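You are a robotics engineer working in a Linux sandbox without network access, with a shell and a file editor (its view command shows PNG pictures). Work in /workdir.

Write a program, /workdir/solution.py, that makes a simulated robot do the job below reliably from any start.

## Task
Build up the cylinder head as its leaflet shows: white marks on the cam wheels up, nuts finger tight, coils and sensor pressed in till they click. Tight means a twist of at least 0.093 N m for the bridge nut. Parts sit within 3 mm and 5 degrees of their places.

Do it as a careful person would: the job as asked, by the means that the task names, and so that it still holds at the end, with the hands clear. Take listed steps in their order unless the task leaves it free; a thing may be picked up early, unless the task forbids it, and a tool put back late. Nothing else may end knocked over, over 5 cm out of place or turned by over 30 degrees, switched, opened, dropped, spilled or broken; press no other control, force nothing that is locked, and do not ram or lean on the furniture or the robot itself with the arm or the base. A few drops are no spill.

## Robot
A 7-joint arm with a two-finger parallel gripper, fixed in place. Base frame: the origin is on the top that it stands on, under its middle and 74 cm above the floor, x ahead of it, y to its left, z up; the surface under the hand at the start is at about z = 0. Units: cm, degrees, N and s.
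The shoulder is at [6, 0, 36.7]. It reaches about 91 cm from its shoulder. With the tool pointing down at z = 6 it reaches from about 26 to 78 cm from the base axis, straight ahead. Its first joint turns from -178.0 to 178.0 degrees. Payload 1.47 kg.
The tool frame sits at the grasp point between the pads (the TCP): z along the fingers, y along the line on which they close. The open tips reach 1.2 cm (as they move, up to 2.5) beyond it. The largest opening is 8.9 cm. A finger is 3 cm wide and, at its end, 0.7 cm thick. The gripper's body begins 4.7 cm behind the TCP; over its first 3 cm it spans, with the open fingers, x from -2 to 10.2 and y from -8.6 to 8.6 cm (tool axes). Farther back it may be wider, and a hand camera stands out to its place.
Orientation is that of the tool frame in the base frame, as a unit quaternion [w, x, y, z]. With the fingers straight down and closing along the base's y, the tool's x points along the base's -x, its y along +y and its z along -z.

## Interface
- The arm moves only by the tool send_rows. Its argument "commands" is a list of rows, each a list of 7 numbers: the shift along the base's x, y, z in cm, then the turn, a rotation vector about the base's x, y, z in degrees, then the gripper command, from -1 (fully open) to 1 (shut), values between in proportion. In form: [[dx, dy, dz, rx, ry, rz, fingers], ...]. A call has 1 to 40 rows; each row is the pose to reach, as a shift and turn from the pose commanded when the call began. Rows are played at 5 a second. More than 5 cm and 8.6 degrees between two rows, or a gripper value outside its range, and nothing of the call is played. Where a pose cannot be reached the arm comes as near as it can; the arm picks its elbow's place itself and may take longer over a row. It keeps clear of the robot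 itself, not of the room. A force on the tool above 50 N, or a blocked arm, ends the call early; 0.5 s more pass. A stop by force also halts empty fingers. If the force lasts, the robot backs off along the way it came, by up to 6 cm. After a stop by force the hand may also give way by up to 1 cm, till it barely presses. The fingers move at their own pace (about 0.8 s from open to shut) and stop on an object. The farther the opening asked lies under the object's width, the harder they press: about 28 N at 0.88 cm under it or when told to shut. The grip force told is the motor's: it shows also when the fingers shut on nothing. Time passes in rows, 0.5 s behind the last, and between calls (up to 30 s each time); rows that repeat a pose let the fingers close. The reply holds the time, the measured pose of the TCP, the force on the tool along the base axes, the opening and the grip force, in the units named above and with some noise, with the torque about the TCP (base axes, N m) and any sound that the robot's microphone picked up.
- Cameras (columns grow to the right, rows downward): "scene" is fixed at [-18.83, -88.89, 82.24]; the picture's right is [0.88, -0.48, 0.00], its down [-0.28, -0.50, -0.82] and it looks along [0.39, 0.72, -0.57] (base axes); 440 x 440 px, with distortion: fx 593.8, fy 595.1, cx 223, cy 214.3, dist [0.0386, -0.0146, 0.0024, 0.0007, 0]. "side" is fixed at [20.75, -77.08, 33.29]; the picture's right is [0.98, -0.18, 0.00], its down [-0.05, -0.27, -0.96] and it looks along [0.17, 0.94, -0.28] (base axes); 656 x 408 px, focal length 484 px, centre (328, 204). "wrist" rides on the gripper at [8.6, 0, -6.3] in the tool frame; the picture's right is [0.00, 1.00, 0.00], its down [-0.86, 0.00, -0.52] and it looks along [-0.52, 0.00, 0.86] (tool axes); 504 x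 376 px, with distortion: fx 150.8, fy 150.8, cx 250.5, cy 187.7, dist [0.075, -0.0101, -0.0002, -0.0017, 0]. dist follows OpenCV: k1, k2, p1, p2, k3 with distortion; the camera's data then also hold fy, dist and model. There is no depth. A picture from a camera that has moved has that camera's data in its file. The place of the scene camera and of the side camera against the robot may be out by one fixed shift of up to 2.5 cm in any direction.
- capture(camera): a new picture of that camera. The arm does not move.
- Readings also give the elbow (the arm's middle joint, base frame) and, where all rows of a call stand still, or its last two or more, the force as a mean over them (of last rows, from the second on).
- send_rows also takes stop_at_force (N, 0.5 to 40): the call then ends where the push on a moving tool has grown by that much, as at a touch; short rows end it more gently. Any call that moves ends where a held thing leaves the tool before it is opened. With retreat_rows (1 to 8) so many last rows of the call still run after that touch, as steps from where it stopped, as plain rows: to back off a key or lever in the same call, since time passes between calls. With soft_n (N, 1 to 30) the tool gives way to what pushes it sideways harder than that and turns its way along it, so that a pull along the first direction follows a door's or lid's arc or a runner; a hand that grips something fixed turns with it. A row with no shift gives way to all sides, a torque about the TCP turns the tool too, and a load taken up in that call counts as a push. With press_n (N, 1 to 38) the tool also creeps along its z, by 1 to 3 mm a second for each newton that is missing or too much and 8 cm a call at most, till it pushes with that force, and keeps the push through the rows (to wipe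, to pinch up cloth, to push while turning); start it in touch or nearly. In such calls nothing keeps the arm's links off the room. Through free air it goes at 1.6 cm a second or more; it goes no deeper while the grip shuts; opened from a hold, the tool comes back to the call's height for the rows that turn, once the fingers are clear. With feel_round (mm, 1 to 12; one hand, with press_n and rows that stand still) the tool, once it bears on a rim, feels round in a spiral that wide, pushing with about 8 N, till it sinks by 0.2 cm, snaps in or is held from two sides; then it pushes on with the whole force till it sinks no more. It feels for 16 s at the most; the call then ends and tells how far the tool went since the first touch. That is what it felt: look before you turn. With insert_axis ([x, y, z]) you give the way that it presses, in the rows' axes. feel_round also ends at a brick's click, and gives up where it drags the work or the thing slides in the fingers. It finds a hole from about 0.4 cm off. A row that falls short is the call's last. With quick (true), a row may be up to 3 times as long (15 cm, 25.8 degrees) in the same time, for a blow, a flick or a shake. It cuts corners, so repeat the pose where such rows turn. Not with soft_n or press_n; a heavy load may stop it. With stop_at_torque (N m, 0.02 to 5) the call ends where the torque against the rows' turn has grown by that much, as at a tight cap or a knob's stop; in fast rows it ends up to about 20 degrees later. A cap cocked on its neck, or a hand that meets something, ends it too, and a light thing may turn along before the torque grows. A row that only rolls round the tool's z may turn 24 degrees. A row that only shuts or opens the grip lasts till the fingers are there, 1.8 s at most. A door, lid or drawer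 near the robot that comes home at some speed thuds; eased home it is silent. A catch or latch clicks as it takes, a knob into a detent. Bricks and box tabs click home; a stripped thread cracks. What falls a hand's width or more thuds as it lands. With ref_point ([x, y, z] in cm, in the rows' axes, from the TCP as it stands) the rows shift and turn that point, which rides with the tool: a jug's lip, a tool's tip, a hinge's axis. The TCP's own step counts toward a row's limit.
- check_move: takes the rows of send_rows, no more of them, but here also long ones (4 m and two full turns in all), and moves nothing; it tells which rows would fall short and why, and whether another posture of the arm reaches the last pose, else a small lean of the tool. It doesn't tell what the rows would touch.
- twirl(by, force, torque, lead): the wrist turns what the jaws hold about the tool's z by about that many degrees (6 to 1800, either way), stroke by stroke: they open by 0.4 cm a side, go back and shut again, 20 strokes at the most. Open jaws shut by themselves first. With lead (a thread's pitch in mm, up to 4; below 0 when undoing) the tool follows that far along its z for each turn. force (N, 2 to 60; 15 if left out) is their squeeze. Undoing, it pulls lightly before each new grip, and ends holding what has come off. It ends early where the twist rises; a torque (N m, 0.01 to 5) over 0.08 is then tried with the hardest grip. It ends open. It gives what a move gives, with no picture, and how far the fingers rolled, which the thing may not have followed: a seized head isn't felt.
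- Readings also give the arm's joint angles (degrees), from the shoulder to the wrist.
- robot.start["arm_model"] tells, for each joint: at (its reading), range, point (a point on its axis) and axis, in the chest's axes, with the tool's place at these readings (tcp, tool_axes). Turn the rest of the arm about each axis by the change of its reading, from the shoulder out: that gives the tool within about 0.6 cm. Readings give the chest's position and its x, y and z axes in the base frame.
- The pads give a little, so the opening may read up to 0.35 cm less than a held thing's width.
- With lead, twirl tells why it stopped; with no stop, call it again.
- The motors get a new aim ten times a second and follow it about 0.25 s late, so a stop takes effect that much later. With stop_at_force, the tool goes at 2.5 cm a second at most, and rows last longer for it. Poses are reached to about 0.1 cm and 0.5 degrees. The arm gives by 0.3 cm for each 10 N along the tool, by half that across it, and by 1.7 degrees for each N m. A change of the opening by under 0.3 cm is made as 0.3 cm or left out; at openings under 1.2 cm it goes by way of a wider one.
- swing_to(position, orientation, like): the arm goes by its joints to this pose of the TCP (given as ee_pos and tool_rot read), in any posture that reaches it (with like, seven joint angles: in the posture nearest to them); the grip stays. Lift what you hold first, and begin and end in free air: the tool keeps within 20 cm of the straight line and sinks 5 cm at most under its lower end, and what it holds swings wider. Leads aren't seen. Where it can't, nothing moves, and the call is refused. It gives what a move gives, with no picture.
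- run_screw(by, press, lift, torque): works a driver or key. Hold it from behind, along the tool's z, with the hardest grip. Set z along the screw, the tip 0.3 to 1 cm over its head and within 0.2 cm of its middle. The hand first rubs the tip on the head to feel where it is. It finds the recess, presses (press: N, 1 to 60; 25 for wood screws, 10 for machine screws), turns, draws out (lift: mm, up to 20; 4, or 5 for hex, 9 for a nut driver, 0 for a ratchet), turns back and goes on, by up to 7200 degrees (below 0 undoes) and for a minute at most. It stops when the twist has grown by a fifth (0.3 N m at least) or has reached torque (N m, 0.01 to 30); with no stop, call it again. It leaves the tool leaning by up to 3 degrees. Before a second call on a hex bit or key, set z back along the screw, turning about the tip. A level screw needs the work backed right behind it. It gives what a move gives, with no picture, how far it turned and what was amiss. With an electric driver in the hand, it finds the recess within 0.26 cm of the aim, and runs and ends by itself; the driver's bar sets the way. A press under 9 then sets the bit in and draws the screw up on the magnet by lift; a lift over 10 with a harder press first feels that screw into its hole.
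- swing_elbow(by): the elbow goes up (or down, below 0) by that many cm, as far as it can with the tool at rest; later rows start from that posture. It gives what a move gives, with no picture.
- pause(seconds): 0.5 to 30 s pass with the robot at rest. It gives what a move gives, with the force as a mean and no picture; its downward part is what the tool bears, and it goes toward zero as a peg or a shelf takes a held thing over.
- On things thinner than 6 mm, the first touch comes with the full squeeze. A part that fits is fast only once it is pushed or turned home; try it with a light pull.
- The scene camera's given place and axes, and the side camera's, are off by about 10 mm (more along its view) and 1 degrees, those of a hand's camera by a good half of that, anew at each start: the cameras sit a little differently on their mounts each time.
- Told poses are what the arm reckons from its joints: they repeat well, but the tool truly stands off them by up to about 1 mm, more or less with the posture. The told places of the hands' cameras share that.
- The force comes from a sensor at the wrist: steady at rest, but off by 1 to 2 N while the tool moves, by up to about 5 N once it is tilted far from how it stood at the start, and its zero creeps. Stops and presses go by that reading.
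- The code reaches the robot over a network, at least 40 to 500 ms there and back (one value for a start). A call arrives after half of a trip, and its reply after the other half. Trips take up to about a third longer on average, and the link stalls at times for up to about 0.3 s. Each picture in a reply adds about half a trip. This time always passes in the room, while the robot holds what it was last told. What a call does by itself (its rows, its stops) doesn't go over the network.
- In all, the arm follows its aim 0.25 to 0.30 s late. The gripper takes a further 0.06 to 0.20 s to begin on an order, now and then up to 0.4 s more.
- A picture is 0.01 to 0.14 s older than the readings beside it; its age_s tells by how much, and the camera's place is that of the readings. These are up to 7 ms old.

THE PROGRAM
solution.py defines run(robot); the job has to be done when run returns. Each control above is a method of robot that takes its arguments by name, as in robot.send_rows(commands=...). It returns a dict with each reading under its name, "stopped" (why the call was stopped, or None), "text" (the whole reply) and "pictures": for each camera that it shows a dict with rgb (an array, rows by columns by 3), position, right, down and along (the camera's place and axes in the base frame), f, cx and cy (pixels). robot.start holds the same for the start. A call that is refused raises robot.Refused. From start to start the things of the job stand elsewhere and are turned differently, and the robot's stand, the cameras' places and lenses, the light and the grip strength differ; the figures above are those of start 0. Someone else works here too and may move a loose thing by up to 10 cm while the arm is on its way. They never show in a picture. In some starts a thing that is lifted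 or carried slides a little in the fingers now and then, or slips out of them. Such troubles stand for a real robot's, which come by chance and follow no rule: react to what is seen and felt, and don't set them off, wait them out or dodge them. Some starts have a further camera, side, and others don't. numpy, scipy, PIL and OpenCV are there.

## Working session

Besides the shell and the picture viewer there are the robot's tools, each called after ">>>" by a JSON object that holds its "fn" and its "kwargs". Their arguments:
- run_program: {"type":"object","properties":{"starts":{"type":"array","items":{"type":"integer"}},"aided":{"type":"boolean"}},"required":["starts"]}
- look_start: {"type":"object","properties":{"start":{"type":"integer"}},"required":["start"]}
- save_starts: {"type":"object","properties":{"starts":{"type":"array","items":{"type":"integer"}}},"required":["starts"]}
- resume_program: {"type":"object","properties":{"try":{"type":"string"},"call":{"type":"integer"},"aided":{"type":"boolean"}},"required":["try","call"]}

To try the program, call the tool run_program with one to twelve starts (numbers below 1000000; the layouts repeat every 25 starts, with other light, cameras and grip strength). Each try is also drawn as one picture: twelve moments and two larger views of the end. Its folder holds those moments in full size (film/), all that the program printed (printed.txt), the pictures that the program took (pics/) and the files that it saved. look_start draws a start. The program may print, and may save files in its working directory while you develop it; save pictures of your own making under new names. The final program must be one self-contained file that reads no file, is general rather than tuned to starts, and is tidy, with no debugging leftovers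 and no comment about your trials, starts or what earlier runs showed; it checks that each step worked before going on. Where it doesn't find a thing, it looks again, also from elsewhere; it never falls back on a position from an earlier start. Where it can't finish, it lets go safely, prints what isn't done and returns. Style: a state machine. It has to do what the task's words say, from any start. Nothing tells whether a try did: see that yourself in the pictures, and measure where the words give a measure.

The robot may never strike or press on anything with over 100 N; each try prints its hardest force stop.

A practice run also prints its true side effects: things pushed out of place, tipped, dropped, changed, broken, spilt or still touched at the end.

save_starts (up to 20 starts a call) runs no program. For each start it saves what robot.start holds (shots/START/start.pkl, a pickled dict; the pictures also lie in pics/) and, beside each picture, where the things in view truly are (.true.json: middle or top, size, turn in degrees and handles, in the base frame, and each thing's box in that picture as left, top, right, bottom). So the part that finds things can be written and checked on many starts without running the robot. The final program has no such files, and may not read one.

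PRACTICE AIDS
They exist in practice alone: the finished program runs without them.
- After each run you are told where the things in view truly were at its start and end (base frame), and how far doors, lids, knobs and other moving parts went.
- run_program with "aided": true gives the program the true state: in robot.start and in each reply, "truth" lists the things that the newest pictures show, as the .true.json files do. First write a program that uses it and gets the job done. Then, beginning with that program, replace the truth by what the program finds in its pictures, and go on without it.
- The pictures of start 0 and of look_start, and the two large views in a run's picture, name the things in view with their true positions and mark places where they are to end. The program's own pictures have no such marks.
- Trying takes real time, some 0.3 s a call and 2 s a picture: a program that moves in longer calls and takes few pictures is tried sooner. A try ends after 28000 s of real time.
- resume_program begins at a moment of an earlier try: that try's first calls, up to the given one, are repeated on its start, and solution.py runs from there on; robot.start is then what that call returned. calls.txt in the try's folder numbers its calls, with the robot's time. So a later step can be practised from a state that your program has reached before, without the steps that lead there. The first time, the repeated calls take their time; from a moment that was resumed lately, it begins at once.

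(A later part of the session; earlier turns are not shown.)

```bash
cd /workdir; cat src/80_job.py
```

```text
# ---------------------------------------------------------------------------------------------------------
# The job
# ---------------------------------------------------------------------------------------------------------

MARK_AIM, MARK_LIMIT, WHEEL_OPENING = 1.5, 4.5, 7.1
SETBACKS_PER_SEAT = 20
SEARCH_ROUNDS = ((18, 5), (32, 8), (200, 14))
OBLIQUE = unit(ring(1.0, 1.0, 4))


class State(Enum):
    SURVEY = auto()      # find the head and everything else, and measure the camera's mounting
    CHOOSE = auto()      # decide on the next step
    SEARCH = auto()      # look for things that are not where they were
    EXAMINE = auto()     # see which way up a part lies that was found again
    DRAG = auto()        # draw a part out to where it can be gripped
    PICK = auto()        # grip a part and lift it
    CARRY = auto()       # take it over its seat or over a free spot
    SET_DOWN = auto()    # put it on the bench to grip it anew
    INSERT = auto()      # lower it into its seat
    START_NUT = auto()   # turn a nut till its thread has taken
    TIGHTEN = auto()     # run it down and tighten it
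    PRESS = auto()       # press a part home with the finger tips
    CHECK = auto()       # see that the part sits as it should
    READ_MARKS = auto()  # see that the white marks are up; work on the head can roll the camshafts
    TURN_CAM = auto()    # turn a camshaft by its wheel
    RECOVER = auto()     # get clear after a setback
    FINISH = auto()      # clear the hand and report
    DONE = auto()


@dataclass
class Quest:
    """A search for a kind of thing round a spot. It widens with each round and keeps its views."""
    kind: Kind
    spot: np.ndarray
    rounds: int = 0
    views: list = field(default_factory=list)


class Job:
    def __init__(self, robot):
        self.arm, self.scene = Arm(robot), None
        self.seat = self.plan = self.way = self.grip = self.quest = self.fault = None
        self.angles = {}
        self.setbacks = self.misfits = self.presses = self.turns = 0
        self.unchecked = self.regripping = False

    def run(self, state=State.SURVEY):
        while state is not State.DONE:
            log_state(self, state)
            try:
                state = getattr(self, state.name.lower())()
            except Setback as setback:
                print(f"{state.name.lower()}: {setback}")
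                self.setbacks += 1
                state = State.RECOVER if self.setbacks <= SETBACKS_PER_SEAT else State.FINISH

    def fail(self, fault):
        self.fault = fault
        return State.FINISH

    # ----- getting about -----

    def arrive(self, lane, tool, load=NO_LOAD):
        """Swings to the top of a lane; tells whether the arm can go down it to the tool pose."""
        obstacles = self.scene.swing_obstacles(7.5 if len(load) else 11.0)
        return self.arm.swing(lane.joints, obstacles, load) and self.arm.reaches([*lane.stops[::-1], tool])

    def arrive_at_one(self, visits):
        """Swings over the first of the visits that the arm can make, and returns that one, or None."""
        return next((visit for visit in itertools.islice(visits, 4) if self.arrive(visit.lane, visit.tool)), None)

    # ----- looking round -----

    def look_from(self, stops, obstacles):
        return [self.arm.look() for joints in tour(self.arm.joints, stops) if self.arm.swing(joints, obstacles)]

    def look_over(self, area, known, most):
        """New views of an area of the bench, chosen to add most to the known ones."""
        blockers, points = STAND + self.scene.solids(*self.scene.loose), area.spots(3.5) + 1.5 * Z
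        points = points[(clearance(points[:, None], 0.0, blockers) > 0) & (length(points - SHOULDER * X) < 88)]
        azimuth, radius = product(np.arange(-135.0, 136, 15), [30.0, 42, 54, 64])
        places = apply(turn(Z, azimuth) @ shift(radius, 0, 22), 0 * X) + SHOULDER * X
        places = places[length(places[:, None, :2] - points[:, :2]).min(1, initial=np.inf) < 16]
        obstacles = self.scene.swing_obstacles(15.0)
        choices = viewpoints(places, np.arange(0, 360, 60), obstacles)
        return self.look_from(covering_postures(choices, points, blockers, known, most), obstacles)

    def look_at_head(self):
        obstacles, stops = self.scene.swing_obstacles(14.5), []
        for yaw, side, height in zip(np.arange(0.0, 360, 45), [6, 6, -6, -6] * 2, [18.5, 24] * 4):
            places = apply(shift(*self.scene.head.pose[:3, 3]) @ turn(Z, yaw), lattice([-5, -9, -1], [side, 0, -side], height))
            stops += list(viewpoints(places, [yaw], obstacles)[:1])
        return self.look_from(stops, obstacles)

    def close_views(self, thing, focus, directions, nearest):
        """Takes, one by one, close views of a point of a thing from those of the directions that can be had."""
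        arm = self.arm
        arm.set_fingers(FULL_GAP)
        for direction in directions:
            visit = self.arrive_at_one(close_viewpoints(self.scene, thing, focus, direction, nearest))
            if visit:
                arm.descend(*visit.lane.stops[-2::-1], visit.tool)
                view = arm.look()
                arm.retreat()
                yield view

    def survey(self):
        arm, unknown = self.arm, [layer(28.0)]
        arm.go(moved(arm.pose, max(35 - arm.pose[2, 3], 0) * Z))
        azimuths = np.arange(-105.0, 106, 30) + 10 * (self.setbacks % 3)
        tools = moved(turn(Z, azimuths) @ shift(43, 0, 34) @ turn(Z, -90.0 + 60 * self.setbacks) @ POINTING_DOWN, SHOULDER * X)
        joints, costs = best_postures(tools, unknown)
        views = self.look_from(sorted(joints[np.isfinite(costs)], key=lambda q: q[0] + q[2]), unknown)
        arm.camera.balance(views)
        evidence = Evidence(views, list(STAND))
        area = bench_area(evidence)
        leaflets = find(LEAFLET, evidence, area)
        evidence.cover([solid for leaflet in leaflets for solid in leaflet.solids])
        heads = find(HEAD, evidence, area)
        if not heads or not leaflets:
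            raise Setback("the head or its leaflet was not found")
        scene = self.scene = Scene(heads[0], leaflets[0], area)
        views += self.look_at_head()
        blockers = STAND + scene.leaflet.solids
        scene.head = (find(HEAD, Evidence(views, list(blockers)), Area([scene.head.middle], 12)) or heads)[0]
        share = calibrate(scene.head, views, blockers)
        log("head", share, scene.head.pose[:2, 3], heading(scene.head.pose[:3, 0]), arm.camera.correction[:3, 3], turn_between(np.eye(4), arm.camera.correction))
        if share < 0.45:
            self.scene = None
            raise Setback("the head could not be measured")
        fit_resting(scene.leaflet, views, STAND + scene.head.solids)
        scene.area = bench_area(Evidence(views, STAND + scene.solids()))
        views += self.look_over(scene.area, views, 10)
        scene.find_missing(views, scene.area)
        log_scene(self, views)
        return State.CHOOSE

    def search(self):
        scene, quest, spots = self.scene, self.quest, self.scene.area.spots(2.0)
        radius, count = SEARCH_ROUNDS[min(quest.rounds, len(SEARCH_ROUNDS) - 1)]
        near = spots[length((spots - quest.spot)[:, :2]) < radius]
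        area = Area(near, 1.0) if len(near) > 30 else scene.area
        if quest.rounds >= len(SEARCH_ROUNDS):
            self.setbacks += 4
            scene.mistaken = []
        self.arm.set_fingers(FULL_GAP)
        views = self.look_over(area, quest.views, count)
        quest.rounds, quest.views = quest.rounds + 1, quest.views + views
        for thing in scene.gone(views):
            log("  gone", thing.kind.name, thing.middle)
            scene.lose(thing)
        scene.unsure += [thing for thing in scene.find_missing(quest.views, area, quest.kind) if thing.kind in SECTIONS]
        log_scene(self, quest.views)
        return State.CHOOSE if self.setbacks <= SETBACKS_PER_SEAT else State.FINISH

    def examine(self):
        """Looks at the part from above, and then along and across the way that it seems to lie."""
        scene, far = self.scene, self.quest.views
        thing = scene.unsure.pop()
        kind, solids, nearest = thing.kind, scene.solids(thing), 8.0 + thing.kind.size
        views = list(self.close_views(thing, thing.middle, [Z], nearest))
        anchor = Area([apply(thing.pose, kind.marks[0].points[0])], 2.0)
        seen = as_it_lies((find(kind, Evidence(views + far, STAND + solids), anchor) or [thing])[0], views or far, solids)
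        log("  first", angle_between(seen.pose[:3, 2], Z), seen.score, seen.middle - thing.middle)
        views += self.close_views(thing, seen.middle, OBLIQUE @ level_frame(seen)[:3, :3].T, nearest)
        seen = as_it_lies(seen, views if len(views) > 1 else views + far, solids)
        log_examined(self, thing, seen, views)
        scene.loose.remove(thing)
        if seen.score > 0.4:
            scene.loose.append(replace(seen, examined=True))
        else:
            scene.mistaken.append(thing)
            scene.unsure += [thing for thing in scene.find_missing(far, Area([self.quest.spot], 20), kind) if thing.kind in SECTIONS]
            raise Setback(f"what looked like a {kind.name} is none")
        return State.CHOOSE

    def look_for(self, thing, reason):
        """Has a loose thing looked for anew."""
        self.scene.lose(thing)
        self.quest = Quest(thing.kind, thing.middle)
        raise Setback(f"the {thing.kind.name} {reason}")

    def confirm(self, thing, views):
        """Measures a part that is about to be touched. A small one has to match well, or it may have been upset."""
        solids = STAND + self.scene.solids(thing)
        log_before = thing.middle
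        edges = fit_resting(thing, views, solids, 1.2) or 0.0
        colours = Evidence(views, solids).agreement(thing.kind.marks, thing.pose[None])[0]
        log("  confirm", edges, colours, thing.middle, thing.middle - log_before, log_truth(self, thing))
        if edges < 0.22 or not thing.examined and (colours < 0.4 or edges < (0.5 if thing.kind in (TAPPET, NUT) else 0.3)):
            self.look_for(thing, "is not where it was")

    def locate_head(self, views):
        """The head's pose as the views show it round the seat, or as it was if they do not tell."""
        scene, head = self.scene, self.scene.assembly()
        held = placed(self.seat.kind.solids, views[-1].tool @ inverse(self.grip.tool)) if self.grip else []
        blockers = STAND + scene.solids(scene.head, *scene.fitted.values()) + held
        edges = fit_edges(head, views, [0.25, 0.25, 0.2, 0, 0, 0.3], shift(*(head.pose @ self.seat.pose)[:3, 3]), blockers)
        log("  head", edges, (head.pose @ self.seat.pose - scene.head.pose @ self.seat.pose)[:3, 3], log_truth(self, scene.head))
        return head.pose if (edges or 0.0) > 0.3 else scene.head.pose

    # ----- deciding -----

    def choose(self):
        scene, quest = self.scene, self.quest
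        self.seat = next((seat for seat in SEATS if seat not in scene.fitted), None)
        if self.seat is None:
            return State.FINISH
        if scene.unsure:
            return State.EXAMINE
        if quest and (not quest.rounds or scene.missing(quest.kind) and quest.rounds < len(SEARCH_ROUNDS)):
            return State.SEARCH
        if not scene.parts(self.seat.kind):
            if not quest or quest.kind is not self.seat.kind:
                self.quest = Quest(self.seat.kind, scene.head.middle, len(SEARCH_ROUNDS) - 1)
            return State.SEARCH
        self.quest, self.plan = None, plan_for(scene, self.seat, self.regripping)
        if self.plan is None:
            self.setbacks += 4
            self.look_for(scene.parts(self.seat.kind)[0], "cannot be taken to its seat")
        log_plan(self)
        return State.PICK if isinstance(self.plan, Transfer) else State.DRAG

    # ----- taking parts -----

    def approach(self, thing, lane, tool):
        """Goes down the lane to just short of a part. Returns the tool pose that suits where the part is seen
        to be, and the views of it."""
        held_as, views = inverse(thing.pose) @ tool, [self.arm.look()]
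        self.confirm(thing, views)
        for other in self.scene.gone(views) if not self.setbacks else ():
            if length(other.middle - thing.middle) < 16 + other.kind.size:
                self.quest = Quest(other.kind, other.middle)
                raise Setback(f"the {other.kind.name} seems to have been moved")
        tool, planned = thing.pose @ held_as, tool
        if length(tool[:3, 3] - planned[:3, 3]) > 1.0 or length(turn_between(tool, planned)) > 10:
            raise Setback(f"the {thing.kind.name} lies differently")
        self.arm.descend(*lane.stops[-2::-1], moved(tool, 3.0 * unit(lane.stops[0][:3, 3] - planned[:3, 3])))
        views.append(self.arm.look())
        self.confirm(thing, views)
        return thing.pose @ held_as, views

    def drag(self):
        arm, touch = self.arm, self.plan
        arm.set_fingers(0.0)
        if not self.arrive(touch.lane, touch.tool):
            raise Setback(f"the {touch.thing.kind.name} is out of reach")
        tool, _ = self.approach(touch.thing, touch.lane, touch.tool)
        arm.descend(tool)
        if not arm.feel(moved(tool, -1.0 * Z), force=3, step=0.1):
            self.look_for(touch.thing, "was not felt")
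        log("  touch", arm.pose[:3, 3] - tool[:3, 3], arm.force)
        arm.line(moved(arm.pose, touch.offset), step=0.3, press_n=6, insert_axis=[0, 0, -1])
        log("  dragged", arm.pose[:3, 3] - tool[:3, 3], arm.force, arm.stopped)
        arm.trail = touch.way_out.stops[::-1]
        self.look_for(touch.thing, "was drawn out, to be gripped")

    def pick(self):
        arm, plan, thing = self.arm, self.plan, self.plan.thing
        while True:
            way = plan.start.way(plan.grip)
            if way is None:
                plan.grip.cost += 1.0
                raise Setback(f"the {thing.kind.name} is out of reach")
            arm.set_fingers(way.opening)
            if self.arrive(way.empty, way.tool):
                break
            plan.start.reject(plan.grip)
        tool, views = self.approach(thing, way.empty, way.tool)
        tool = moved(tool, max(0.1 - hand_room(tool, way.opening, [BENCH]), 0) * Z)
        arm.align(moved(tool, 2.0 * unit(way.empty.stops[0][:3, 3] - way.tool[:3, 3])))
        if arm.feel(tool, force=4, step=0.25):
            if length(arm.pose[:3, 3] - tool[:3, 3]) > 0.35:
                plan.grip.cost += 0.5
                self.look_for(thing, "has something in the fingers' way")
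            arm.go(moved(arm.pose, 0.12 * Z))
        arm.set_fingers(0.0)
        log("  shut", arm.gap, plan.grip.width, arm.pose[:3, 3] - tool[:3, 3], arm.force)
        if abs(arm.gap + 0.05 - plan.grip.width) > 0.4:
            arm.set_fingers(way.opening)
            plan.grip.cost += 0.5
            self.look_for(thing, "was not gripped as planned")
        views.append(arm.look())
        self.scene.loose.remove(thing)
        held = Thing(thing.kind, thing.pose @ inverse(plan.start.pose) @ way.part)
        self.grip = replace(plan.grip, tool=inverse(pose_as_gripped(held, views, STAND + self.scene.solids())) @ views[-1].tool)
        log_hand(self, views[-1], "ref")
        self.misfits, arm.clicked, carried_by = 0, False, arm.pose[:3, 3] - way.tool[:3, 3]
        arm.trail = [moved(stop, carried_by * [1, 1, 0]) for stop in way.loaded.stops[::-1]]
        arm.retreat()
        return State.CARRY

    def holds(self):
        return self.arm.gap > self.grip.width - 0.8

    def look_at_grip(self):
        """Brings the held part's pose in the fingers up to date, and returns the view that shows it."""
        view, kind = self.arm.look(), self.plan.thing.kind
        if not self.holds():
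            raise Setback(f"the {kind.name} slipped out")
        log_hand(self, view, "now")
        self.grip = replace(self.grip, tool=inverse(pose_in_fingers(Thing(kind, view.tool @ inverse(self.grip.tool)), view)) @ view.tool)
        return view

    def carry(self):
        arm, plan, thing = self.arm, self.plan, self.plan.thing
        self.look_at_grip()
        error = inverse(plan.grip.tool) @ self.grip.tool
        if length(error[:3, 3]) > 0.45 or length(turn_between(np.eye(4), error)) > 5:
            plan.grip = replace(self.grip, fits=can_fit(thing.kind, self.grip.tool))
        for _ in range(6):
            if not plan.end.way(plan.grip) or not plan.stage and (not plan.grip.fits or self.misfits > 2):
                thing.pose = arm.pose @ inverse(self.grip.tool)
                detour = staged_transfer(self.scene, thing, None, [plan.grip], None)
                if detour is None:
                    break
                plan.end, plan.stage = detour.end, detour.stage
            self.way = plan.end.way(plan.grip)
            if self.arrive(self.way.loaded, self.way.tool, load_of(thing.kind, self.grip)):
                return State.SET_DOWN if plan.stage else State.INSERT
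            plan.end.reject(plan.grip)
        raise Setback(f"no place was found for the {thing.kind.name}")

    # ----- putting parts down and in -----

    def let_go(self):
        """Opens the fingers, and keeps the empty hand's lane as the way back."""
        arm, self.grip = self.arm, None
        off = (arm.pose[:3, 3] - self.way.tool[:3, 3]) * [1, 1, 0]
        arm.trail = [moved(stop, off) for stop in self.way.empty.stops[::-1]]
        arm.set_fingers(self.way.opening)

    def leave_in_seat(self):
        self.plan.thing.pose = self.scene.head.pose @ self.seat.pose
        self.scene.fitted[self.seat], self.unchecked, self.presses, self.turns = self.plan.thing, True, 0, 0
        self.let_go()
        self.arm.retreat()

    def set_down(self):
        arm, way, stage, kind = self.arm, self.way, self.plan.stage, self.plan.thing.kind
        arm.descend(*[moved(stop, 1.0 * Z) for stop in way.loaded.stops[-2::-1]])
        self.look_at_grip()
        goal = way.part @ self.grip.tool
        goal = moved(goal, max((0.1 if stage.height else -0.3) - hand_room(goal, way.opening, [BENCH]), 0) * Z)
        arm.align(moved(goal, 1.2 * Z))
        if arm.feel(moved(goal, (0.0 if stage.height else -0.6) * Z), force=3, step=0.12) and arm.pose[2, 3] > goal[2, 3] + 0.9:
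            self.plan.end.ways[self.plan.grip], self.quest = None, Quest(kind, way.part[:3, 3])
            raise Setback("the spot for setting the part down is taken")
        log("  down", arm.pose[:3, 3] - goal[:3, 3], arm.stopped)
        thing = Thing(kind, moved(way.part, -stage.height * Z), stage.rest)
        self.scene.loose.append(thing)
        if stage is not stages_of(kind)[0]:
            self.scene.lose(thing)
            self.quest = Quest(kind, thing.middle)
        self.setbacks, self.regripping = self.setbacks + 1, True
        self.let_go()
        arm.retreat()
        return State.CHOOSE

    def insert(self):
        arm, way, seat = self.arm, self.way, self.seat
        self.misfits += 1
        views = [self.look_at_grip()]
        arm.descend(*way.loaded.stops[-2::-1])
        views.append(self.look_at_grip())
        goal = self.locate_head(views) @ inverse(self.scene.head.pose) @ way.part @ self.grip.tool
        arm.align(moved(goal, (seat.entry - seat.release + 0.5) * Z))

        def height():
            return arm.pose[2, 3] - goal[2, 3]

        touched = arm.feel(moved(goal, (0.0 if seat.kind is TAPPET else -0.6) * Z), force=4, step=0.15)
        log("  lowered", touched, height(), arm.force, arm.gap)
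        for options in ({}, {"feel_round": 5}):
            if height() > 0.4 and self.holds() and seat.kind is not NUT:
                arm.stand(6, press_n=8, insert_axis=[0, 0, -1], **options)
                log("  pressed", options, height(), arm.pose[:2, 3] - goal[:2, 3], arm.force, arm.stopped)
        arm.trail.append(moved(arm.pose, 2.0 * Z))
        if height() > 0.45 or not self.holds() or not touched and seat.kind is not TAPPET:
            raise Setback(f"the {seat.kind.name} did not go in")
        if seat.kind is NUT:
            return State.START_NUT
        self.leave_in_seat()
        return State.PRESS if seat.clicks and not arm.clicked else State.CHECK

    def nut_axis(self):
        return apply(self.arm.pose @ inverse(self.grip.tool), 0 * X)

    def start_nut(self):
        """Turns the nut back a little and then on, under a light push, till a light pull no longer lifts it."""
        arm, touching = self.arm, self.arm.pose
        low, high = turning_room(touching, arm.joints, self.nut_axis(), NUT_OPENING, self.scene.obstacles())
        for offset in np.r_[[0 * X], ring(0.2, 0, 4)]:
            start = moved(touching, offset)
            if offset.any():
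                arm.align(moved(start, 0.5 * Z))
                arm.feel(moved(start, -0.5 * Z), force=3, step=0.12)
            for angle in (max(min(-25, high - 60), low), 60.0):
                arm.sweep(circled(arm.pose, self.nut_axis(), np.linspace(0, angle, 9)), press_n=3, insert_axis=[0, 0, -1])
            arm.go(moved(arm.pose, 0.1 * Z))
            log_before = arm.pose[2, 3]
            taken = arm.feel(moved(arm.pose, 0.5 * Z), force=3, step=0.08)
            log("  thread", taken, log_before - touching[2, 3], arm.pose[2, 3] - touching[2, 3], arm.force, arm.gap)
            if not self.holds():
                break
            if taken:
                arm.go(moved(arm.pose, -0.1 * Z))
                return State.TIGHTEN
        raise Setback("the nut's thread did not take")

    def tighten(self):
        strokes, self.fault = Strokes(self.arm, self.nut_axis(), self.scene.obstacles()), "a nut is not tight"
        log("  room", strokes.low, strokes.high, self.arm.joints)
        try:
            if strokes.tighten():
                self.fault = None
            self.arm.set_fingers(NUT_OPENING)
            strokes.go(0.0)
        finally:
            self.leave_in_seat()
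        return State.CHECK

    def press(self):
        arm, seat, thing = self.arm, self.seat, self.scene.fitted[self.seat]
        self.presses += 1
        top = thing.middle + (thing.kind.middle[2] + seat.release) * Z
        arm.set_fingers(0.0)
        touch = self.arrive_at_one(touches(self.scene, thing, top[None], [0 * X]))
        if not touch:
            raise Setback(f"the {thing.kind.name} is out of reach")
        arm.descend(*touch.lane.stops[-2::-1], moved(touch.tool, 1.5 * Z))
        if arm.feel(moved(touch.tool, -1.5 * Z), force=3, step=0.1):
            log("  top", arm.pose[2, 3] - touch.tool[2, 3], arm.force)
            arm.push(47 if seat.clicks else 10)
        arm.retreat()
        return State.CHECK

    # ----- checking -----

    def seen_in_seat(self, views):
        """The newly fitted part as the views show it, scored by its edges, and how far it stands above its seat."""
        thing, frame = self.scene.fitted[self.seat], self.locate_head(views) @ self.seat.pose
        seen, roll = Thing(thing.kind, frame, Rest(frame, (0.2, 1, 1), STUDS[0, 2])), 10 * (thing.kind in CAMS)
        seen.score = fit_edges(seen, views, [0.08 + roll / 50, 0.08, 0.7, roll, 0, 0], frame, STAND + self.scene.solids(thing)) or 0.0
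        log("  check", len(views), seen.score, (inverse(frame) @ seen.pose)[:3, 3], turn_between(np.eye(4), inverse(frame) @ seen.pose)[0], log_truth(self, thing))
        return seen, seen.pose[2, 3] - frame[2, 3]

    def check(self):
        scene, seat, thing = self.scene, self.seat, self.scene.fitted[self.seat]
        seen, height = self.seen_in_seat([self.arm.look()])
        if seen.score < 0.55 or abs(height) > 0.35 or self.fault or LOG_CLOSE:
            top = thing.middle + 0.8 * thing.kind.middle[2] * Z
            views = self.close_views(thing, top, OBLIQUE @ scene.head.pose[:3, :3].T, 8.0 + min(thing.kind.size, 6))
            views = list(itertools.islice(views, 2))
            seen, height = self.seen_in_seat(views) if views else (seen, height)
            log_views(self, "check", views)
        if seen.score < 0.25:
            del scene.fitted[seat]
            self.unchecked, self.fault, self.quest = False, None, Quest(thing.kind, thing.middle)
            raise Setback(f"the {thing.kind.name} is not in its seat")
        if self.fault:
            return State.FINISH
        if height > 0.5 or seat.clicks and not self.arm.clicked:
            if self.presses < 2 and thing.kind not in (NUT, *CAMS):
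                return State.PRESS
            return self.fail(f"a {thing.kind.name} is not home")
        return State.READ_MARKS

    def read_marks(self):
        scene, self.angles = self.scene, {}
        cams = [thing for thing in scene.fitted.values() if thing.kind in CAMS]
        if cams:
            focus = np.mean([apply(cam.pose, [-12.2, 0, 1.0]) for cam in cams], 0)
            directions = unit(lattice([-1, -0.5], [0, -0.5, 0.5], 1.2)) @ scene.head.pose[:3, :3].T
            for view in self.close_views(cams[0], focus, directions, 13.0):
                angles = {cam: mark_angle(cam, view, STAND + scene.solids(cam)) for cam in cams}
                self.angles = {cam: angle for cam, angle in angles.items() if angle is not None} | self.angles
                if len(self.angles) == len(cams):
                    break
        worst = max(map(abs, self.angles.values()), default=0.0)
        if worst > MARK_AIM and self.turns < 4:
            return State.TURN_CAM
        if worst > MARK_LIMIT:
            return self.fail("a white mark is not up")
        self.setbacks, self.regripping, self.unchecked = 0, False, False
        return State.CHOOSE

    def turn_cam(self):
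        arm, cam = self.arm, max(self.angles, key=lambda cam: abs(self.angles[cam]))
        self.turns += 1
        arm.set_fingers(WHEEL_OPENING)
        visit = self.arrive_at_one(wheel_visits(self.scene, cam, WHEEL_OPENING))
        if not visit:
            raise Setback(f"the wheel of the {cam.kind.name} is out of reach")
        arm.descend(*visit.lane.stops[-2::-1], visit.tool)
        arm.align(visit.tool)
        try:
            arm.set_fingers(0.0)
            angle = mark_angle(cam, arm.look(), STAND + self.scene.solids(cam))
            log("  wheel", arm.gap, arm.force, angle_between(visit.tool[:3, 2], -Z))
            arm.go(cam.pose @ turn(X, -(self.angles[cam] if angle is None else angle)) @ inverse(cam.pose) @ arm.pose)
            arm.rest()
        finally:
            arm.set_fingers(WHEEL_OPENING)
        arm.retreat()
        return State.READ_MARKS

    # ----- getting clear -----

    def recover(self):
        arm, scene = self.arm, self.scene
        if self.grip:
            arm.rest(1.0)
            if not self.holds():
                self.grip, self.quest = None, Quest(self.plan.thing.kind, arm.pose[:3, 3])
        arm.retreat()
        if scene is None:
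            return State.SURVEY
        if self.grip:
            return State.CARRY
        higher = moved(arm.pose, max(HOVER_HEIGHT + 3 - arm.pose[2, 3], 0) * Z)
        if hand_room(along([arm.pose, higher], 1.2), arm.gap, scene.obstacles()).min() > 0 and arm.reaches([higher]):
            arm.go(higher)
        return State.CHECK if self.unchecked else State.CHOOSE

    def finish(self):
        arm = self.arm
        with suppress(Setback):
            arm.retreat()
            if self.grip:
                self.misfits = np.inf
                self.carry()
                self.set_down()
        with suppress(Setback):
            if self.grip:
                arm.trail.append(arm.pose)
                arm.feel(moved(arm.pose, -arm.pose[2, 3] * Z), step=0.15)
                arm.set_fingers(self.grip.width + WIDE)
            arm.retreat()
            arm.go(moved(arm.pose, max(30 - arm.pose[2, 3], 0) * Z))
        left = [seat.kind.name for seat in SEATS if not self.scene or seat not in self.scene.fitted]
        undone = [self.fault] * bool(self.fault) + ["not fitted: " + ", ".join(left)] * bool(left)
        print("Not done: " + "; ".join(undone) if undone else "The cylinder head is built up.")
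        return State.DONE


def run(robot):
    Job(robot).run()
```

```bash
cd /workdir; cat src/00_head.py src/70_arm.py src/75_nut.py src/50_fit.py; cat dev/log.py
```

```text
"""Builds up a cylinder head as its leaflet shows.

The job is a state machine (see Job). It surveys the bench with the wrist camera, measures the head and
the camera's mounting, and then fits the parts in the leaflet's order. Each part is looked at again before
it is gripped, is checked in the fingers and at its seat, and is set down and gripped anew where the first
grip does not allow fitting it. Units: cm, degrees, N.
"""
import itertools
import re
from contextlib import suppress
from dataclasses import dataclass, field, replace
from enum import Enum, auto
from functools import cached_property, lru_cache

import cv2
import numpy as np
from scipy.spatial import ConvexHull
from scipy.spatial.transform import Rotation

X, Y, Z = np.eye(3)


# ---------------------------------------------------------------------------------------------------------
# Driving the arm
# ---------------------------------------------------------------------------------------------------------

class Setback(Exception):
    """A step did not work out; the job goes on from what is seen and felt then."""


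class Refusal(Setback):
    """The robot would not make a move."""


class Arm:
    """Moves the tool to poses in the base frame and keeps the newest readings."""

    def __init__(self, robot):
        self.robot, self.trail, self.clicked = robot, [], False
        self.read(robot.start)
        self.opening = FULL_GAP if self.gap > FULL_GAP - 0.3 else self.gap
        self.camera = Camera(inverse(self.pose) @ camera_pose(robot.start["pictures"]["wrist"]))

    def read(self, reply):
        w, x, y, z = reply["tool_rot"]
        self.pose = shift(*reply["ee_pos"])
        self.pose[:3, :3] = Rotation.from_quat([x, y, z, w]).as_matrix()
        self.joints, self.force = np.array(reply["joint angles"], float), np.array(reply["ft_force"], float)
        self.torque, self.gap, self.stopped = np.array(reply["torque"], float), reply["finger_gap"], reply.get("stopped")
        self.clicked |= bool(re.search(r"heard.*(snap|click)", reply.get("text", "")))

    def call(self, control, **arguments):
        """Runs one of the robot's controls; tells whether it ran to its end."""
        try:
            self.read(getattr(self.robot, control)(**arguments))
        except self.robot.Refused as refusal:
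            raise Refusal(f"{control} was refused: {refusal}") from None
        return not self.stopped

    def rows(self, stops, step):
        """Rows that lead from the first of the stops through the others."""
        poses, first = [], stops[0]
        for start, end in zip(stops, stops[1:]):
            count = max(length(end[:3, 3] - start[:3, 3]) / step, length(turn_between(start, end)) / 8.2, 1)
            poses += list(blend(start, end, spread(0, 1, 1 / count)[1:]))
        fingers = float(np.clip(1 - self.opening / 4.46, -1, 1))
        return [[*map(float, pose[:3, 3] - first[:3, 3]), *map(float, turn_between(first, pose)), fingers] for pose in poses]

    def line(self, *stops, step=2.5, **options):
        """Goes straight from stop to stop, by `step` a row; tells whether nothing stopped it."""
        for stop in stops:
            while len(rows := self.rows([self.pose, stop], step)) > 40:
                if not self.call("send_rows", commands=rows[:36], **options):
                    return False
            if not self.call("send_rows", commands=rows, **options):
                return False
        return True

    def sweep(self, poses, **options):
        """Goes from the first of the poses through the others in one move; tells whether nothing stopped it."""
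        return self.call("send_rows", commands=self.rows(poses, 2.5), **options)

    def go(self, *stops, step=2.5):
        if not self.line(*stops, step=step):
            raise Setback(f"the arm was stopped: {self.stopped}")

    def feel(self, *stops, force=5.0, step=0.2):
        """Goes slowly through the stops till it touches something; tells whether it did."""
        return not self.line(*stops, step=step, stop_at_force=force)

    def push(self, force):
        """Pushes down harder and harder on what the tool touches, till that clicks home or the force is reached.

        The arm yields sideways under the load, which would cock the part, so the tool is steered back each time.
        """
        start = self.pose
        for _ in range(22):
            off = (self.pose - start)[:3, 3]
            if self.clicked or self.force[2] > force or off[2] < -2.0:
                break
            if not self.sweep(moved(self.pose, np.outer(np.linspace(0, 1, 8), -off * [1, 1, 0] - 0.16 * Z))):
                break
            log_last = off, self.force
        log("  push", (self.pose - start)[:3, 3], self.force, self.clicked, locals().get("log_last"))

    def descend(self, *stops):
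        """Goes through the stops with care, and keeps the way back."""
        for stop in stops:
            self.trail.append(self.pose)
            if self.feel(stop, force=8, step=0.5):
                raise Setback(f"the hand was stopped on its way down: {self.stopped}")

    def retreat(self):
        """Goes back up the way that was kept."""
        while self.trail:
            stop = self.trail.pop()
            self.go(stop, step=0.8 if length(stop[:3, 3] - self.pose[:3, 3]) < 5 else 2.0)

    def reaches(self, stops):
        rows = self.rows([self.pose, *stops], 4.5)
        return not self.robot.check_move(commands=rows[::-1][::len(rows) // 40 + 1][::-1]).get("would fall short")

    def stand(self, rows=1, **options):
        return self.sweep([self.pose] * (rows + 1), **options)

    def set_fingers(self, opening):
        if opening != self.opening:
            self.opening = opening
            self.stand(2)

    def rest(self, seconds=0.5):
        self.call("pause", seconds=seconds)

    def align(self, target, tolerance=0.03):
        """Goes to a pose in free air and takes out what the arm is off by."""
        for _ in range(3):
            self.go(target, step=1.5)
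            self.rest()
            if length(self.pose[:3, 3] - target[:3, 3]) < tolerance and length(turn_between(self.pose, target)) < 0.2:
                break

    def look(self):
        self.rest()
        return View(self.robot.capture(camera="wrist")["pictures"]["wrist"], self.camera, self.gap)

    def hop(self, joints):
        tool = tool_pose(joints)
        x, y, z, w = map(float, Rotation.from_matrix(tool[:3, :3]).as_quat())
        if not self.call("swing_to", position=tool[:3, 3].tolist(), orientation=[w, x, y, z], like=joints.tolist()):
            raise Setback(f"the arm was stopped: {self.stopped}")

    def swing(self, goal, obstacles, load=NO_LOAD):
        """Goes to a posture by hops short enough that the robot keeps to the planned path; tells whether it found one."""
        barred = []
        for longest in (65, 45, 30, 30):
            path = swing_path(self.joints, goal, self.gap, load, obstacles, barred)
            if path is None:
                break
            try:
                for end in path:
                    start = self.joints
                    for share in spread(0, 1, longest / max(joint_distance(start, end), longest))[1:]:
                        self.hop(start + share * (end - start))
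                return True
            except Refusal:
                barred += [np.array([self.joints, end])] * (longest < 65)
        return False


# ---------------------------------------------------------------------------------------------------------
# Screwing a nut on
# ---------------------------------------------------------------------------------------------------------

NUT_TWIST, NUT_PITCH, NUT_TRAVEL = 0.135, 0.125, 0.72
GIVE = 0.015  # how far the arm yields, in cm for each N


class Strokes:
    """Turns a held nut round its stud, stroke by stroke.

    Angles count clockwise from the tool's first pose. `turned` is how far the nut has come along with the fingers.
    """

    def __init__(self, arm, axis, obstacles):
        self.arm, self.axis, self.held_as = arm, axis, moved(arm.pose, -axis)
        self.low, self.high = turning_room(arm.pose, arm.joints, axis, NUT_OPENING, obstacles)
        self.aim, self.turned, self.idle_twist = arm.pose, 0.0, None

    @property
    def angle(self):
        return -turn_between(self.held_as, self.aim)[2]

    def twist(self):
        """The torque with which the nut resists, in N m, as read at rest."""
        self.arm.rest()
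        return self.arm.torque[2] + np.cross(self.arm.pose[:3, 3] - self.axis, self.arm.force)[2] / 100 - (self.idle_twist or 0.0)

    def go(self, angle, **options):
        """Turns the tool, following the thread down if it grips; tells whether nothing stopped it."""
        start, gripping = self.angle, not self.arm.opening
        angles = np.linspace(start, angle, int(abs(angle - start) / 8) + 2)[1:]
        sunk = np.clip((self.turned + gripping * (angles - start)) * NUT_PITCH / 360, 0, NUT_TRAVEL)
        poses = moved(turn(-Z, angles) @ self.held_as, self.axis - np.outer(sunk, Z))
        arrived = self.arm.sweep([self.aim, *poses], **options)
        self.aim = poses[-1] if arrived else self.arm.pose
        self.turned += gripping * (self.angle - start)
        return arrived

    def regrip(self):
        """Takes the nut anew, as many flats back as there is room for."""
        self.arm.set_fingers(NUT_OPENING)
        self.go(max(self.angle - 60 * max((self.angle - self.low + 3) // 60, 1), self.low))
        self.idle_twist = self.twist() if self.idle_twist is None else self.idle_twist
        self.arm.set_fingers(0.0)

    def tighten(self):
        """Runs the nut down and, where it resists, goes on little by little; tells whether it has taken the full twist."""
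        arm, short_turns = self.arm, 0
        self.regrip()
        for _ in range(150):
            if self.angle > self.high - 2:
                self.regrip()
            if arm.gap < 1.0 or self.turned > 1.5 * 360 * NUT_TRAVEL / NUT_PITCH:
                break
            if short_turns:
                self.go(self.angle + 2.5)
                short_turns -= 1
            elif not self.go(self.high, stop_at_torque=0.1):
                short_turns = 16
            twist = self.twist()
            log("  stroke", self.turned, self.angle, twist, arm.force, arm.gap, short_turns, arm.pose[2, 3], arm.joints[[4, 6]])
            if twist > NUT_TWIST and self.turned > 0.5 * 360 * NUT_TRAVEL / NUT_PITCH:
                return True
            short_turns = max(short_turns, 4 * (twist > 0.05))
            self.axis = self.axis + 0.5 * GIVE * arm.force * [1, 1, 0]
        return False


# ---------------------------------------------------------------------------------------------------------
# Measuring a thing's pose by its edges
# ---------------------------------------------------------------------------------------------------------

EDGE_STEP = 0.5
CLEAR_EDGE = 0.07


def nudge(values):
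    """The pose that shifts by the first three values and turns by the last three."""
    return moved(turn(values[..., 3:]), values[..., :3])


def edges_in_sight(view, thing, blockers):
    """Points on those of the thing's edges that the view shows, and the edges' directions, in the thing's frame."""
    kind, eye = thing.kind, apply(inverse(thing.pose), view.eye)
    outlines = [*kind.outlines, *kind.flanks] if abs(thing.pose[2, 2]) < 0.8 else kind.outlines
    points, ways = (np.concatenate(both) for both in zip(*[solid.edges(eye, 0.55 * kind.grain) for solid in outlines]))
    shown = np.flatnonzero(view.sees(apply(thing.pose, points), blockers))
    shown = shown[~hidden(eye, points[shown], [solid.grown(-0.02) for solid in kind.solids])]
    return points[shown], ways[shown]


def edge_profiles(view, pose, points, ways, frame, span):
    """For each edge point: the picture's contrast across that edge, to `span` pixels either way, and the
    pixels by which the point moves across it for nudges of the thing (in `frame`) and of the camera."""
    points, ways, axes = apply(pose, points), ways @ pose[:3, :3].T, view.pose[:3, :3]
    local = view.local(points)
    pixels = view.pixels(local)
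    slope = np.stack([(view.pixels(local + 0.01 * axis) - pixels) / 0.01 for axis in np.eye(3)], -1)
    along = unit(np.einsum("nij,nj->ni", slope, ways @ axes))
    across = along[:, ::-1] * [1, -1]
    offsets = np.arange(-span - EDGE_STEP, span + 1.5 * EDGE_STEP, EDGE_STEP)
    spots = (pixels[:, None, None] + offsets[:, None, None] * across[:, None, None]
             + np.array([-1.0, 0, 1])[:, None] * along[:, None, None])
    colours = sample(view.rgb, spots).mean(2)
    contrast = length(colours[:, 2:] - colours[:, :-2]) / (colours[:, 1:-1].mean((1, 2))[:, None] + 40) / np.sqrt(3)
    pull = np.einsum("ni,nij->nj", across, slope)
    push = pull @ axes.T @ frame[:3, :3]
    levers = apply(inverse(frame), points)
    return contrast, np.c_[push, np.radians(np.cross(levers, push)), -pull, -np.radians(np.cross(local, pull))]


def best_nudge(contrast, motion, span):
    """The nudge, in units of its reach, that lays most edge points on contrast: a search that narrows down."""
    strength = contrast ** 2 / (contrast ** 2 + CLEAR_EDGE ** 2)
    strength = (strength - strength.mean(1, keepdims=True)).astype(np.float32)
    random = np.random.default_rng(0)
    best = np.zeros((1, motion.shape[1]))
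    for width, blur in ((0.55, 2.0), (0.25, 1.5), (0.12, 1.0), (0.05, 0.7), (0.02, 0.7)):
        tries = np.r_[best, np.clip(best[random.integers(len(best), size=400)]
                                    + width * random.normal(size=(400, motion.shape[1])), -1.2, 1.2)]
        columns = np.clip(np.rint((tries @ motion.T + span) / EDGE_STEP), 0, strength.shape[1] - 1).astype(int)
        scores = cv2.GaussianBlur(strength, (9, 1), blur)[np.arange(len(strength)), columns].mean(1)
        best = tries[np.argsort(0.01 * np.sum(tries ** 2, 1) - scores)[:8]]
    return best[0]


def nearest_edges(contrast, span):
    """For each profile, the offset in pixels of the clear edge nearest its middle, and how clear that is (0 to 1)."""
    before, middle, after = contrast[:, :-2], contrast[:, 1:-1], contrast[:, 2:]
    offsets = np.arange(1, contrast.shape[1] - 1) * EDGE_STEP - span
    offsets = offsets + EDGE_STEP * 0.5 * (after - before) / np.maximum(2 * middle - before - after, 1e-6)
    strength = np.where((middle >= before) & (middle > after), middle ** 2 / (middle ** 2 + CLEAR_EDGE ** 2), 0)
    chosen = np.arange(len(contrast)), np.argmax(strength / (1 + (offsets / 1.2) ** 2), 1)
    return np.clip(offsets[chosen], -span, span), strength[chosen]


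def fit_edges(thing, views, reach, frame=None, blockers=(), camera_reach=np.zeros(6)):
    """Moves the thing, and the camera's correction, until the thing's edges lie on those in the views.

    `reach` tells how far the thing may be off along and about the axes of `frame` (by default the base axes at
    its middle). Returns the share of its edges that are then found, or None if too little of it is in sight.
    """
    frame = shift(*thing.middle) if frame is None else frame
    reach, camera = np.r_[reach, camera_reach].astype(float), views[0].camera
    free, done = reach > 0, np.zeros(12)
    for turn_number, span in enumerate((10, 2.5, 2.5, 2.5, 2.5)):
        if turn_number < 2:
            seen = [(view, edges_in_sight(view, thing, blockers)) for view in views]
            if sum(len(points) for _, (points, _) in seen) < 12:
                return None
        profiles = [edge_profiles(view, thing.pose, *edges, frame, span) for view, edges in seen if len(edges[0])]
        contrast, motion = (np.concatenate(both) for both in zip(*profiles))
        motion, step = (motion * reach)[:, free], np.zeros(12)
        offsets, strength = nearest_edges(contrast, span)
        if span == 10 and free.any():
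            thinned = slice(None, None, len(contrast) // 600 + 1)
            step[free] = best_nudge(contrast[thinned], motion[thinned], span)
        elif free.any():
            for _ in range(4):
                weights = strength / (1 + ((offsets - motion @ step[free]) / 0.5) ** 2) / 0.6 ** 2
                step[free] = np.linalg.solve(motion.T * weights @ motion + np.eye(free.sum()),
                                             motion.T * weights @ offsets - done[free])
        done += step
        thing.pose = frame @ nudge((step * reach)[:6]) @ inverse(frame) @ thing.pose
        camera.correction = camera.correction @ nudge((step * reach)[6:])
    return float(np.mean(strength * (np.abs(offsets - motion @ step[free]) < 0.9)))


def pose_as_gripped(thing, views, blockers):
    """A part's pose from the views of the hand's way down to it, the last one with the fingers shut on it."""
    frame = views[-1].tool @ shift(z=1.5)
    fit_edges(thing, views, [0.2, 0.2, 0.25, 0, 0, 0], None, blockers)
    sway = 0.0 if thing.kind.size < 2.5 else 1.5
    fit_edges(thing, views[-1:], [0.1, 0.25, 0, sway, 0, sway], frame, blockers)
    return thing.pose


def pose_in_fingers(thing, view):
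    """A held part's pose. It counts as having slid only where that explains the view clearly better."""
    frame, slid = view.tool @ shift(z=1.5), Thing(thing.kind, thing.pose)
    steady = fit_edges(Thing(thing.kind, thing.pose), [view], [0.05, 0.05, 0, 0, 0, 0], frame) or 0.0
    edges = fit_edges(slid, [view], [0.7, 0.08, 0.7, 1.0, 10.0, 0.5], frame) or 0.0
    return slid.pose if edges > max(steady + 0.25, 0.35) else thing.pose


import pickle, time, os, copy
def fmt(a):
    if isinstance(a,np.ndarray): return '['+' '.join(f'{x:.2f}' if abs(x)<20 else f'{x:.1f}' for x in a.ravel())+']'
    return f'{a:.2f}' if isinstance(a,(float,np.floating)) else str(a)
import builtins, resource
def log(*a):
    with open('log.txt','a') as f: builtins.print(*map(fmt,a),file=f)
def print(*a): log('!',*a); builtins.print(*a,flush=True)
def log_tail(job): return ' '.join(l for l in job.arm.robot.last['text'].split('\n') if 'rolled' in l)[:150]
def log_truth(job,thing):
    T=[t for t in job.arm.robot.truth if thing.kind.name.split()[-1] in t['name'] and 'board' not in t['name'] and 'rack' not in t['name'] and 'tray' not in t['name'] and not (thing.kind is BRIDGE and 'nut' in t['name']) and not('camshaft' in t['name'] and thing.kind.name!=t['name'])]
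    if not T: return ''
    mid=thing.middle if thing.kind is not HEAD else apply(thing.pose,[1.7,0,6.25])
    t=min(T,key=lambda t:length(t['centre']-mid)); return 'T'+fmt(t['centre']-mid)+f"t{t.get('tilt')}"
LOG_CLOSE=True
def log_tilt(thing):
    T=[t for t in Counting.me.truth if t['name']==thing.kind.name]; return f"tilt{T[0].get('tilt')}" if T else ''
def log_views(job,tag,views): pickle.dump(snapshot(job,views=[pack(v) for v in views],seat=SEATS.index(job.seat),truth=job.arm.robot.truth),open(f'{tag}{job.arm.robot.n}.pkl','wb'))
def log_examined(job,thing,seen,views):
    log('  examined',seen.kind.name,len(views),'tilt',angle_between(seen.pose[:3,2],Z),'score',seen.score,seen.middle,log_truth(job,seen))
    pickle.dump(snapshot(job,views=[pack(v) for v in views],far=[pack(v) for v in job.quest.views[:8]],kind=thing.kind.name,pose=thing.pose,seen=seen.pose),open(f'exam{job.arm.robot.n}.pkl','wb'))
class Counting:
    def __init__(s,robot): Counting.me=s; s.r=robot; s.n=0; s.t=0; s.pics=0; s.Refused=robot.Refused; s.start=robot.start; s.last=robot.start; s.truth=[]; s.truths={}
    def __getattr__(s,name):
        def f(**kw):
            try: r=getattr(s.r,name)(**kw)
            except s.Refused as e: log('    refused',name,str(e)[:170]); raise
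            s.n+=1; s.t=r.get('time_s',s.t)
            if 'ee_pos' in r: s.last=r
            if name=='capture' and r.get('truth'):
                s.truth=r['truth']; s.truth=s.truth['things'] if isinstance(s.truth,dict) and 'things' in s.truth else s.truth
                with open('truth.pkl','ab') as g: pickle.dump((s.n,s.truth),g)
            if 'heard' in r.get('text',''): log('   ',[l for l in r['text'].split('\n') if 'heard' in l],name,s.n)
            if re.search('left the|limit|block',r.get('stopped') or '') or r.get('stopped') and not kw.get('stop_at_force') and not kw.get('feel_round') and name!='twirl': log('    stopped',name,s.n,r['stopped'][:150],np.array(r.get('ee_pos')),r.get('finger_gap'))
            if name=='check_move' and r.get('would fall short'): log('    check_move:',r['text'][:260].replace('\n',' '))
            return r
        return f
def pack(v): return dict(rgb=v.rgb,told=v.told,focal=v.focal,centre=v.centre,lens=v.lens,gap=v.gap)
_init=View.__init__
def _view(s,picture,camera,gap): _init(s,picture,camera,gap); s.gap=gap
View.__init__=_view
def things_of(sc): 
    f=lambda t:(t.kind.name,t.pose,t.score,(t.rest.pose,t.rest.slack,t.rest.enclosed) if t.rest else 0)
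    return dict(head=f(sc.head),leaflet=f(sc.leaflet),loose=[f(t) for t in sc.loose],fitted={SEATS.index(s):f(t) for s,t in sc.fitted.items()},area=sc.area.hull.points[sc.area.hull.vertices])
def snapshot(job,**more):
    c=job.arm.camera; return dict(scene=things_of(job.scene),mount=c.mount,correction=c.correction,gains=c.gains,opening=job.arm.opening,**more)
def log_state(job,state):
    r=job.arm.robot; log(f'{state.name} #{r.n} t{r.t:.0f} cpu{time.process_time():.0f} m{resource.getrusage(0).ru_maxrss//1024}')
    if state is State.CHOOSE: pickle.dump(snapshot(job,quest=job.quest and (job.quest.kind.name,job.quest.spot,job.quest.rounds)),open(f'state{r.n}.pkl','wb'))
def log_scene(job,views):
    sc=job.scene; log('  scene',len(views),' '.join(f"{k.name[:3]}:{min([t.score for t in sc.parts(k)]+[1]):.2f}"+(f'(-{sc.missing(k)})' if sc.missing(k) else '') for k in STOCK))
    pickle.dump(snapshot(job,views=[pack(v) for v in views]),open(f'views{job.arm.robot.n}.pkl','wb'))
def log_plan(job):
    p=job.plan; lean=lambda T:round(angle_between(T[:3,2],-Z))
    if isinstance(p,Touch): log('  plan drag',p.thing.kind.name,p.thing.middle,p.offset,lean(p.tool)); return
    log('  plan',SEATS.index(job.seat),p.thing.kind.name,p.thing.middle,f'STAGE t{angle_between(p.stage.pose[:3,2],Z):.0f} h{p.stage.height}' if p.stage else '',p.cost,'w',p.grip.width,'lean',lean(p.start.way(p.grip).tool),lean(p.end.way(p.grip).tool))
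def log_hand(job,view,tag):
    kind=job.plan.thing.kind; frame=view.tool@shift(z=1.5); out=[]; prior=view.tool@inverse(job.grip.tool)
    for reach in ([0.05,0.05,0,0,0,0],[0.7,0.08,0.7,1,10,.5]):
        h=Thing(kind,prior); e=fit_edges(h,[view],reach,frame); d=inverse(frame)@h.pose@inverse(prior)@frame
        out+=[e]+([d[:3,3],turn_between(np.eye(4),d)[1]] if reach[2] else [])
    log('  hand',tag,job.arm.robot.n,*out,job.arm.gap,log_truth(job,Thing(kind,prior)))
    pickle.dump(snapshot(job,kind=kind.name,grip=job.grip.tool,width=job.grip.width,gap=job.arm.gap),open(f'hand{job.arm.robot.n}.pkl','wb'))
ALL={k.name:k for k in (HEAD,LEAFLET,*STOCK)}
def restore(D):
    f=lambda n,p,sc,r:Thing(ALL[n],p,ALL[n].rests[r] if isinstance(r,int) else Rest(*r),sc); S=D['scene']; area=Area(S['area']); area.inset=1.0
    sc=Scene(f(*S['head']),f(*S['leaflet']),area); sc.loose=[f(*t) for t in S['loose']]; sc.fitted={SEATS[k]:f(*t) for k,t in S['fitted'].items()}
    return sc,Camera(D['mount'],D['correction'],D['gains'])
RESUME=None
def run(robot):
    robot=Counting(robot)
    if RESUME is None: return guarded(Job(robot),State.SURVEY)
    D=pickle.load(open(RESUME,'rb')); robot.n=int(RESUME.split('state')[-1][:-4])
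    robot.start=dict(robot.r.pause(seconds=.5)); robot.start['pictures']=robot.r.capture(camera='wrist')['pictures']; robot.n+=2
    job=Job(robot); job.scene,job.arm.camera=restore(D); job.arm.opening=D['opening']; q=D.get('quest'); job.quest=Quest(ALL[q[0]],q[1]) if q else None
    guarded(job,State.CHOOSE)
def guarded(job,state):
    try: job.run(state)
    except Exception:
        import traceback; log(traceback.format_exc()); raise
```

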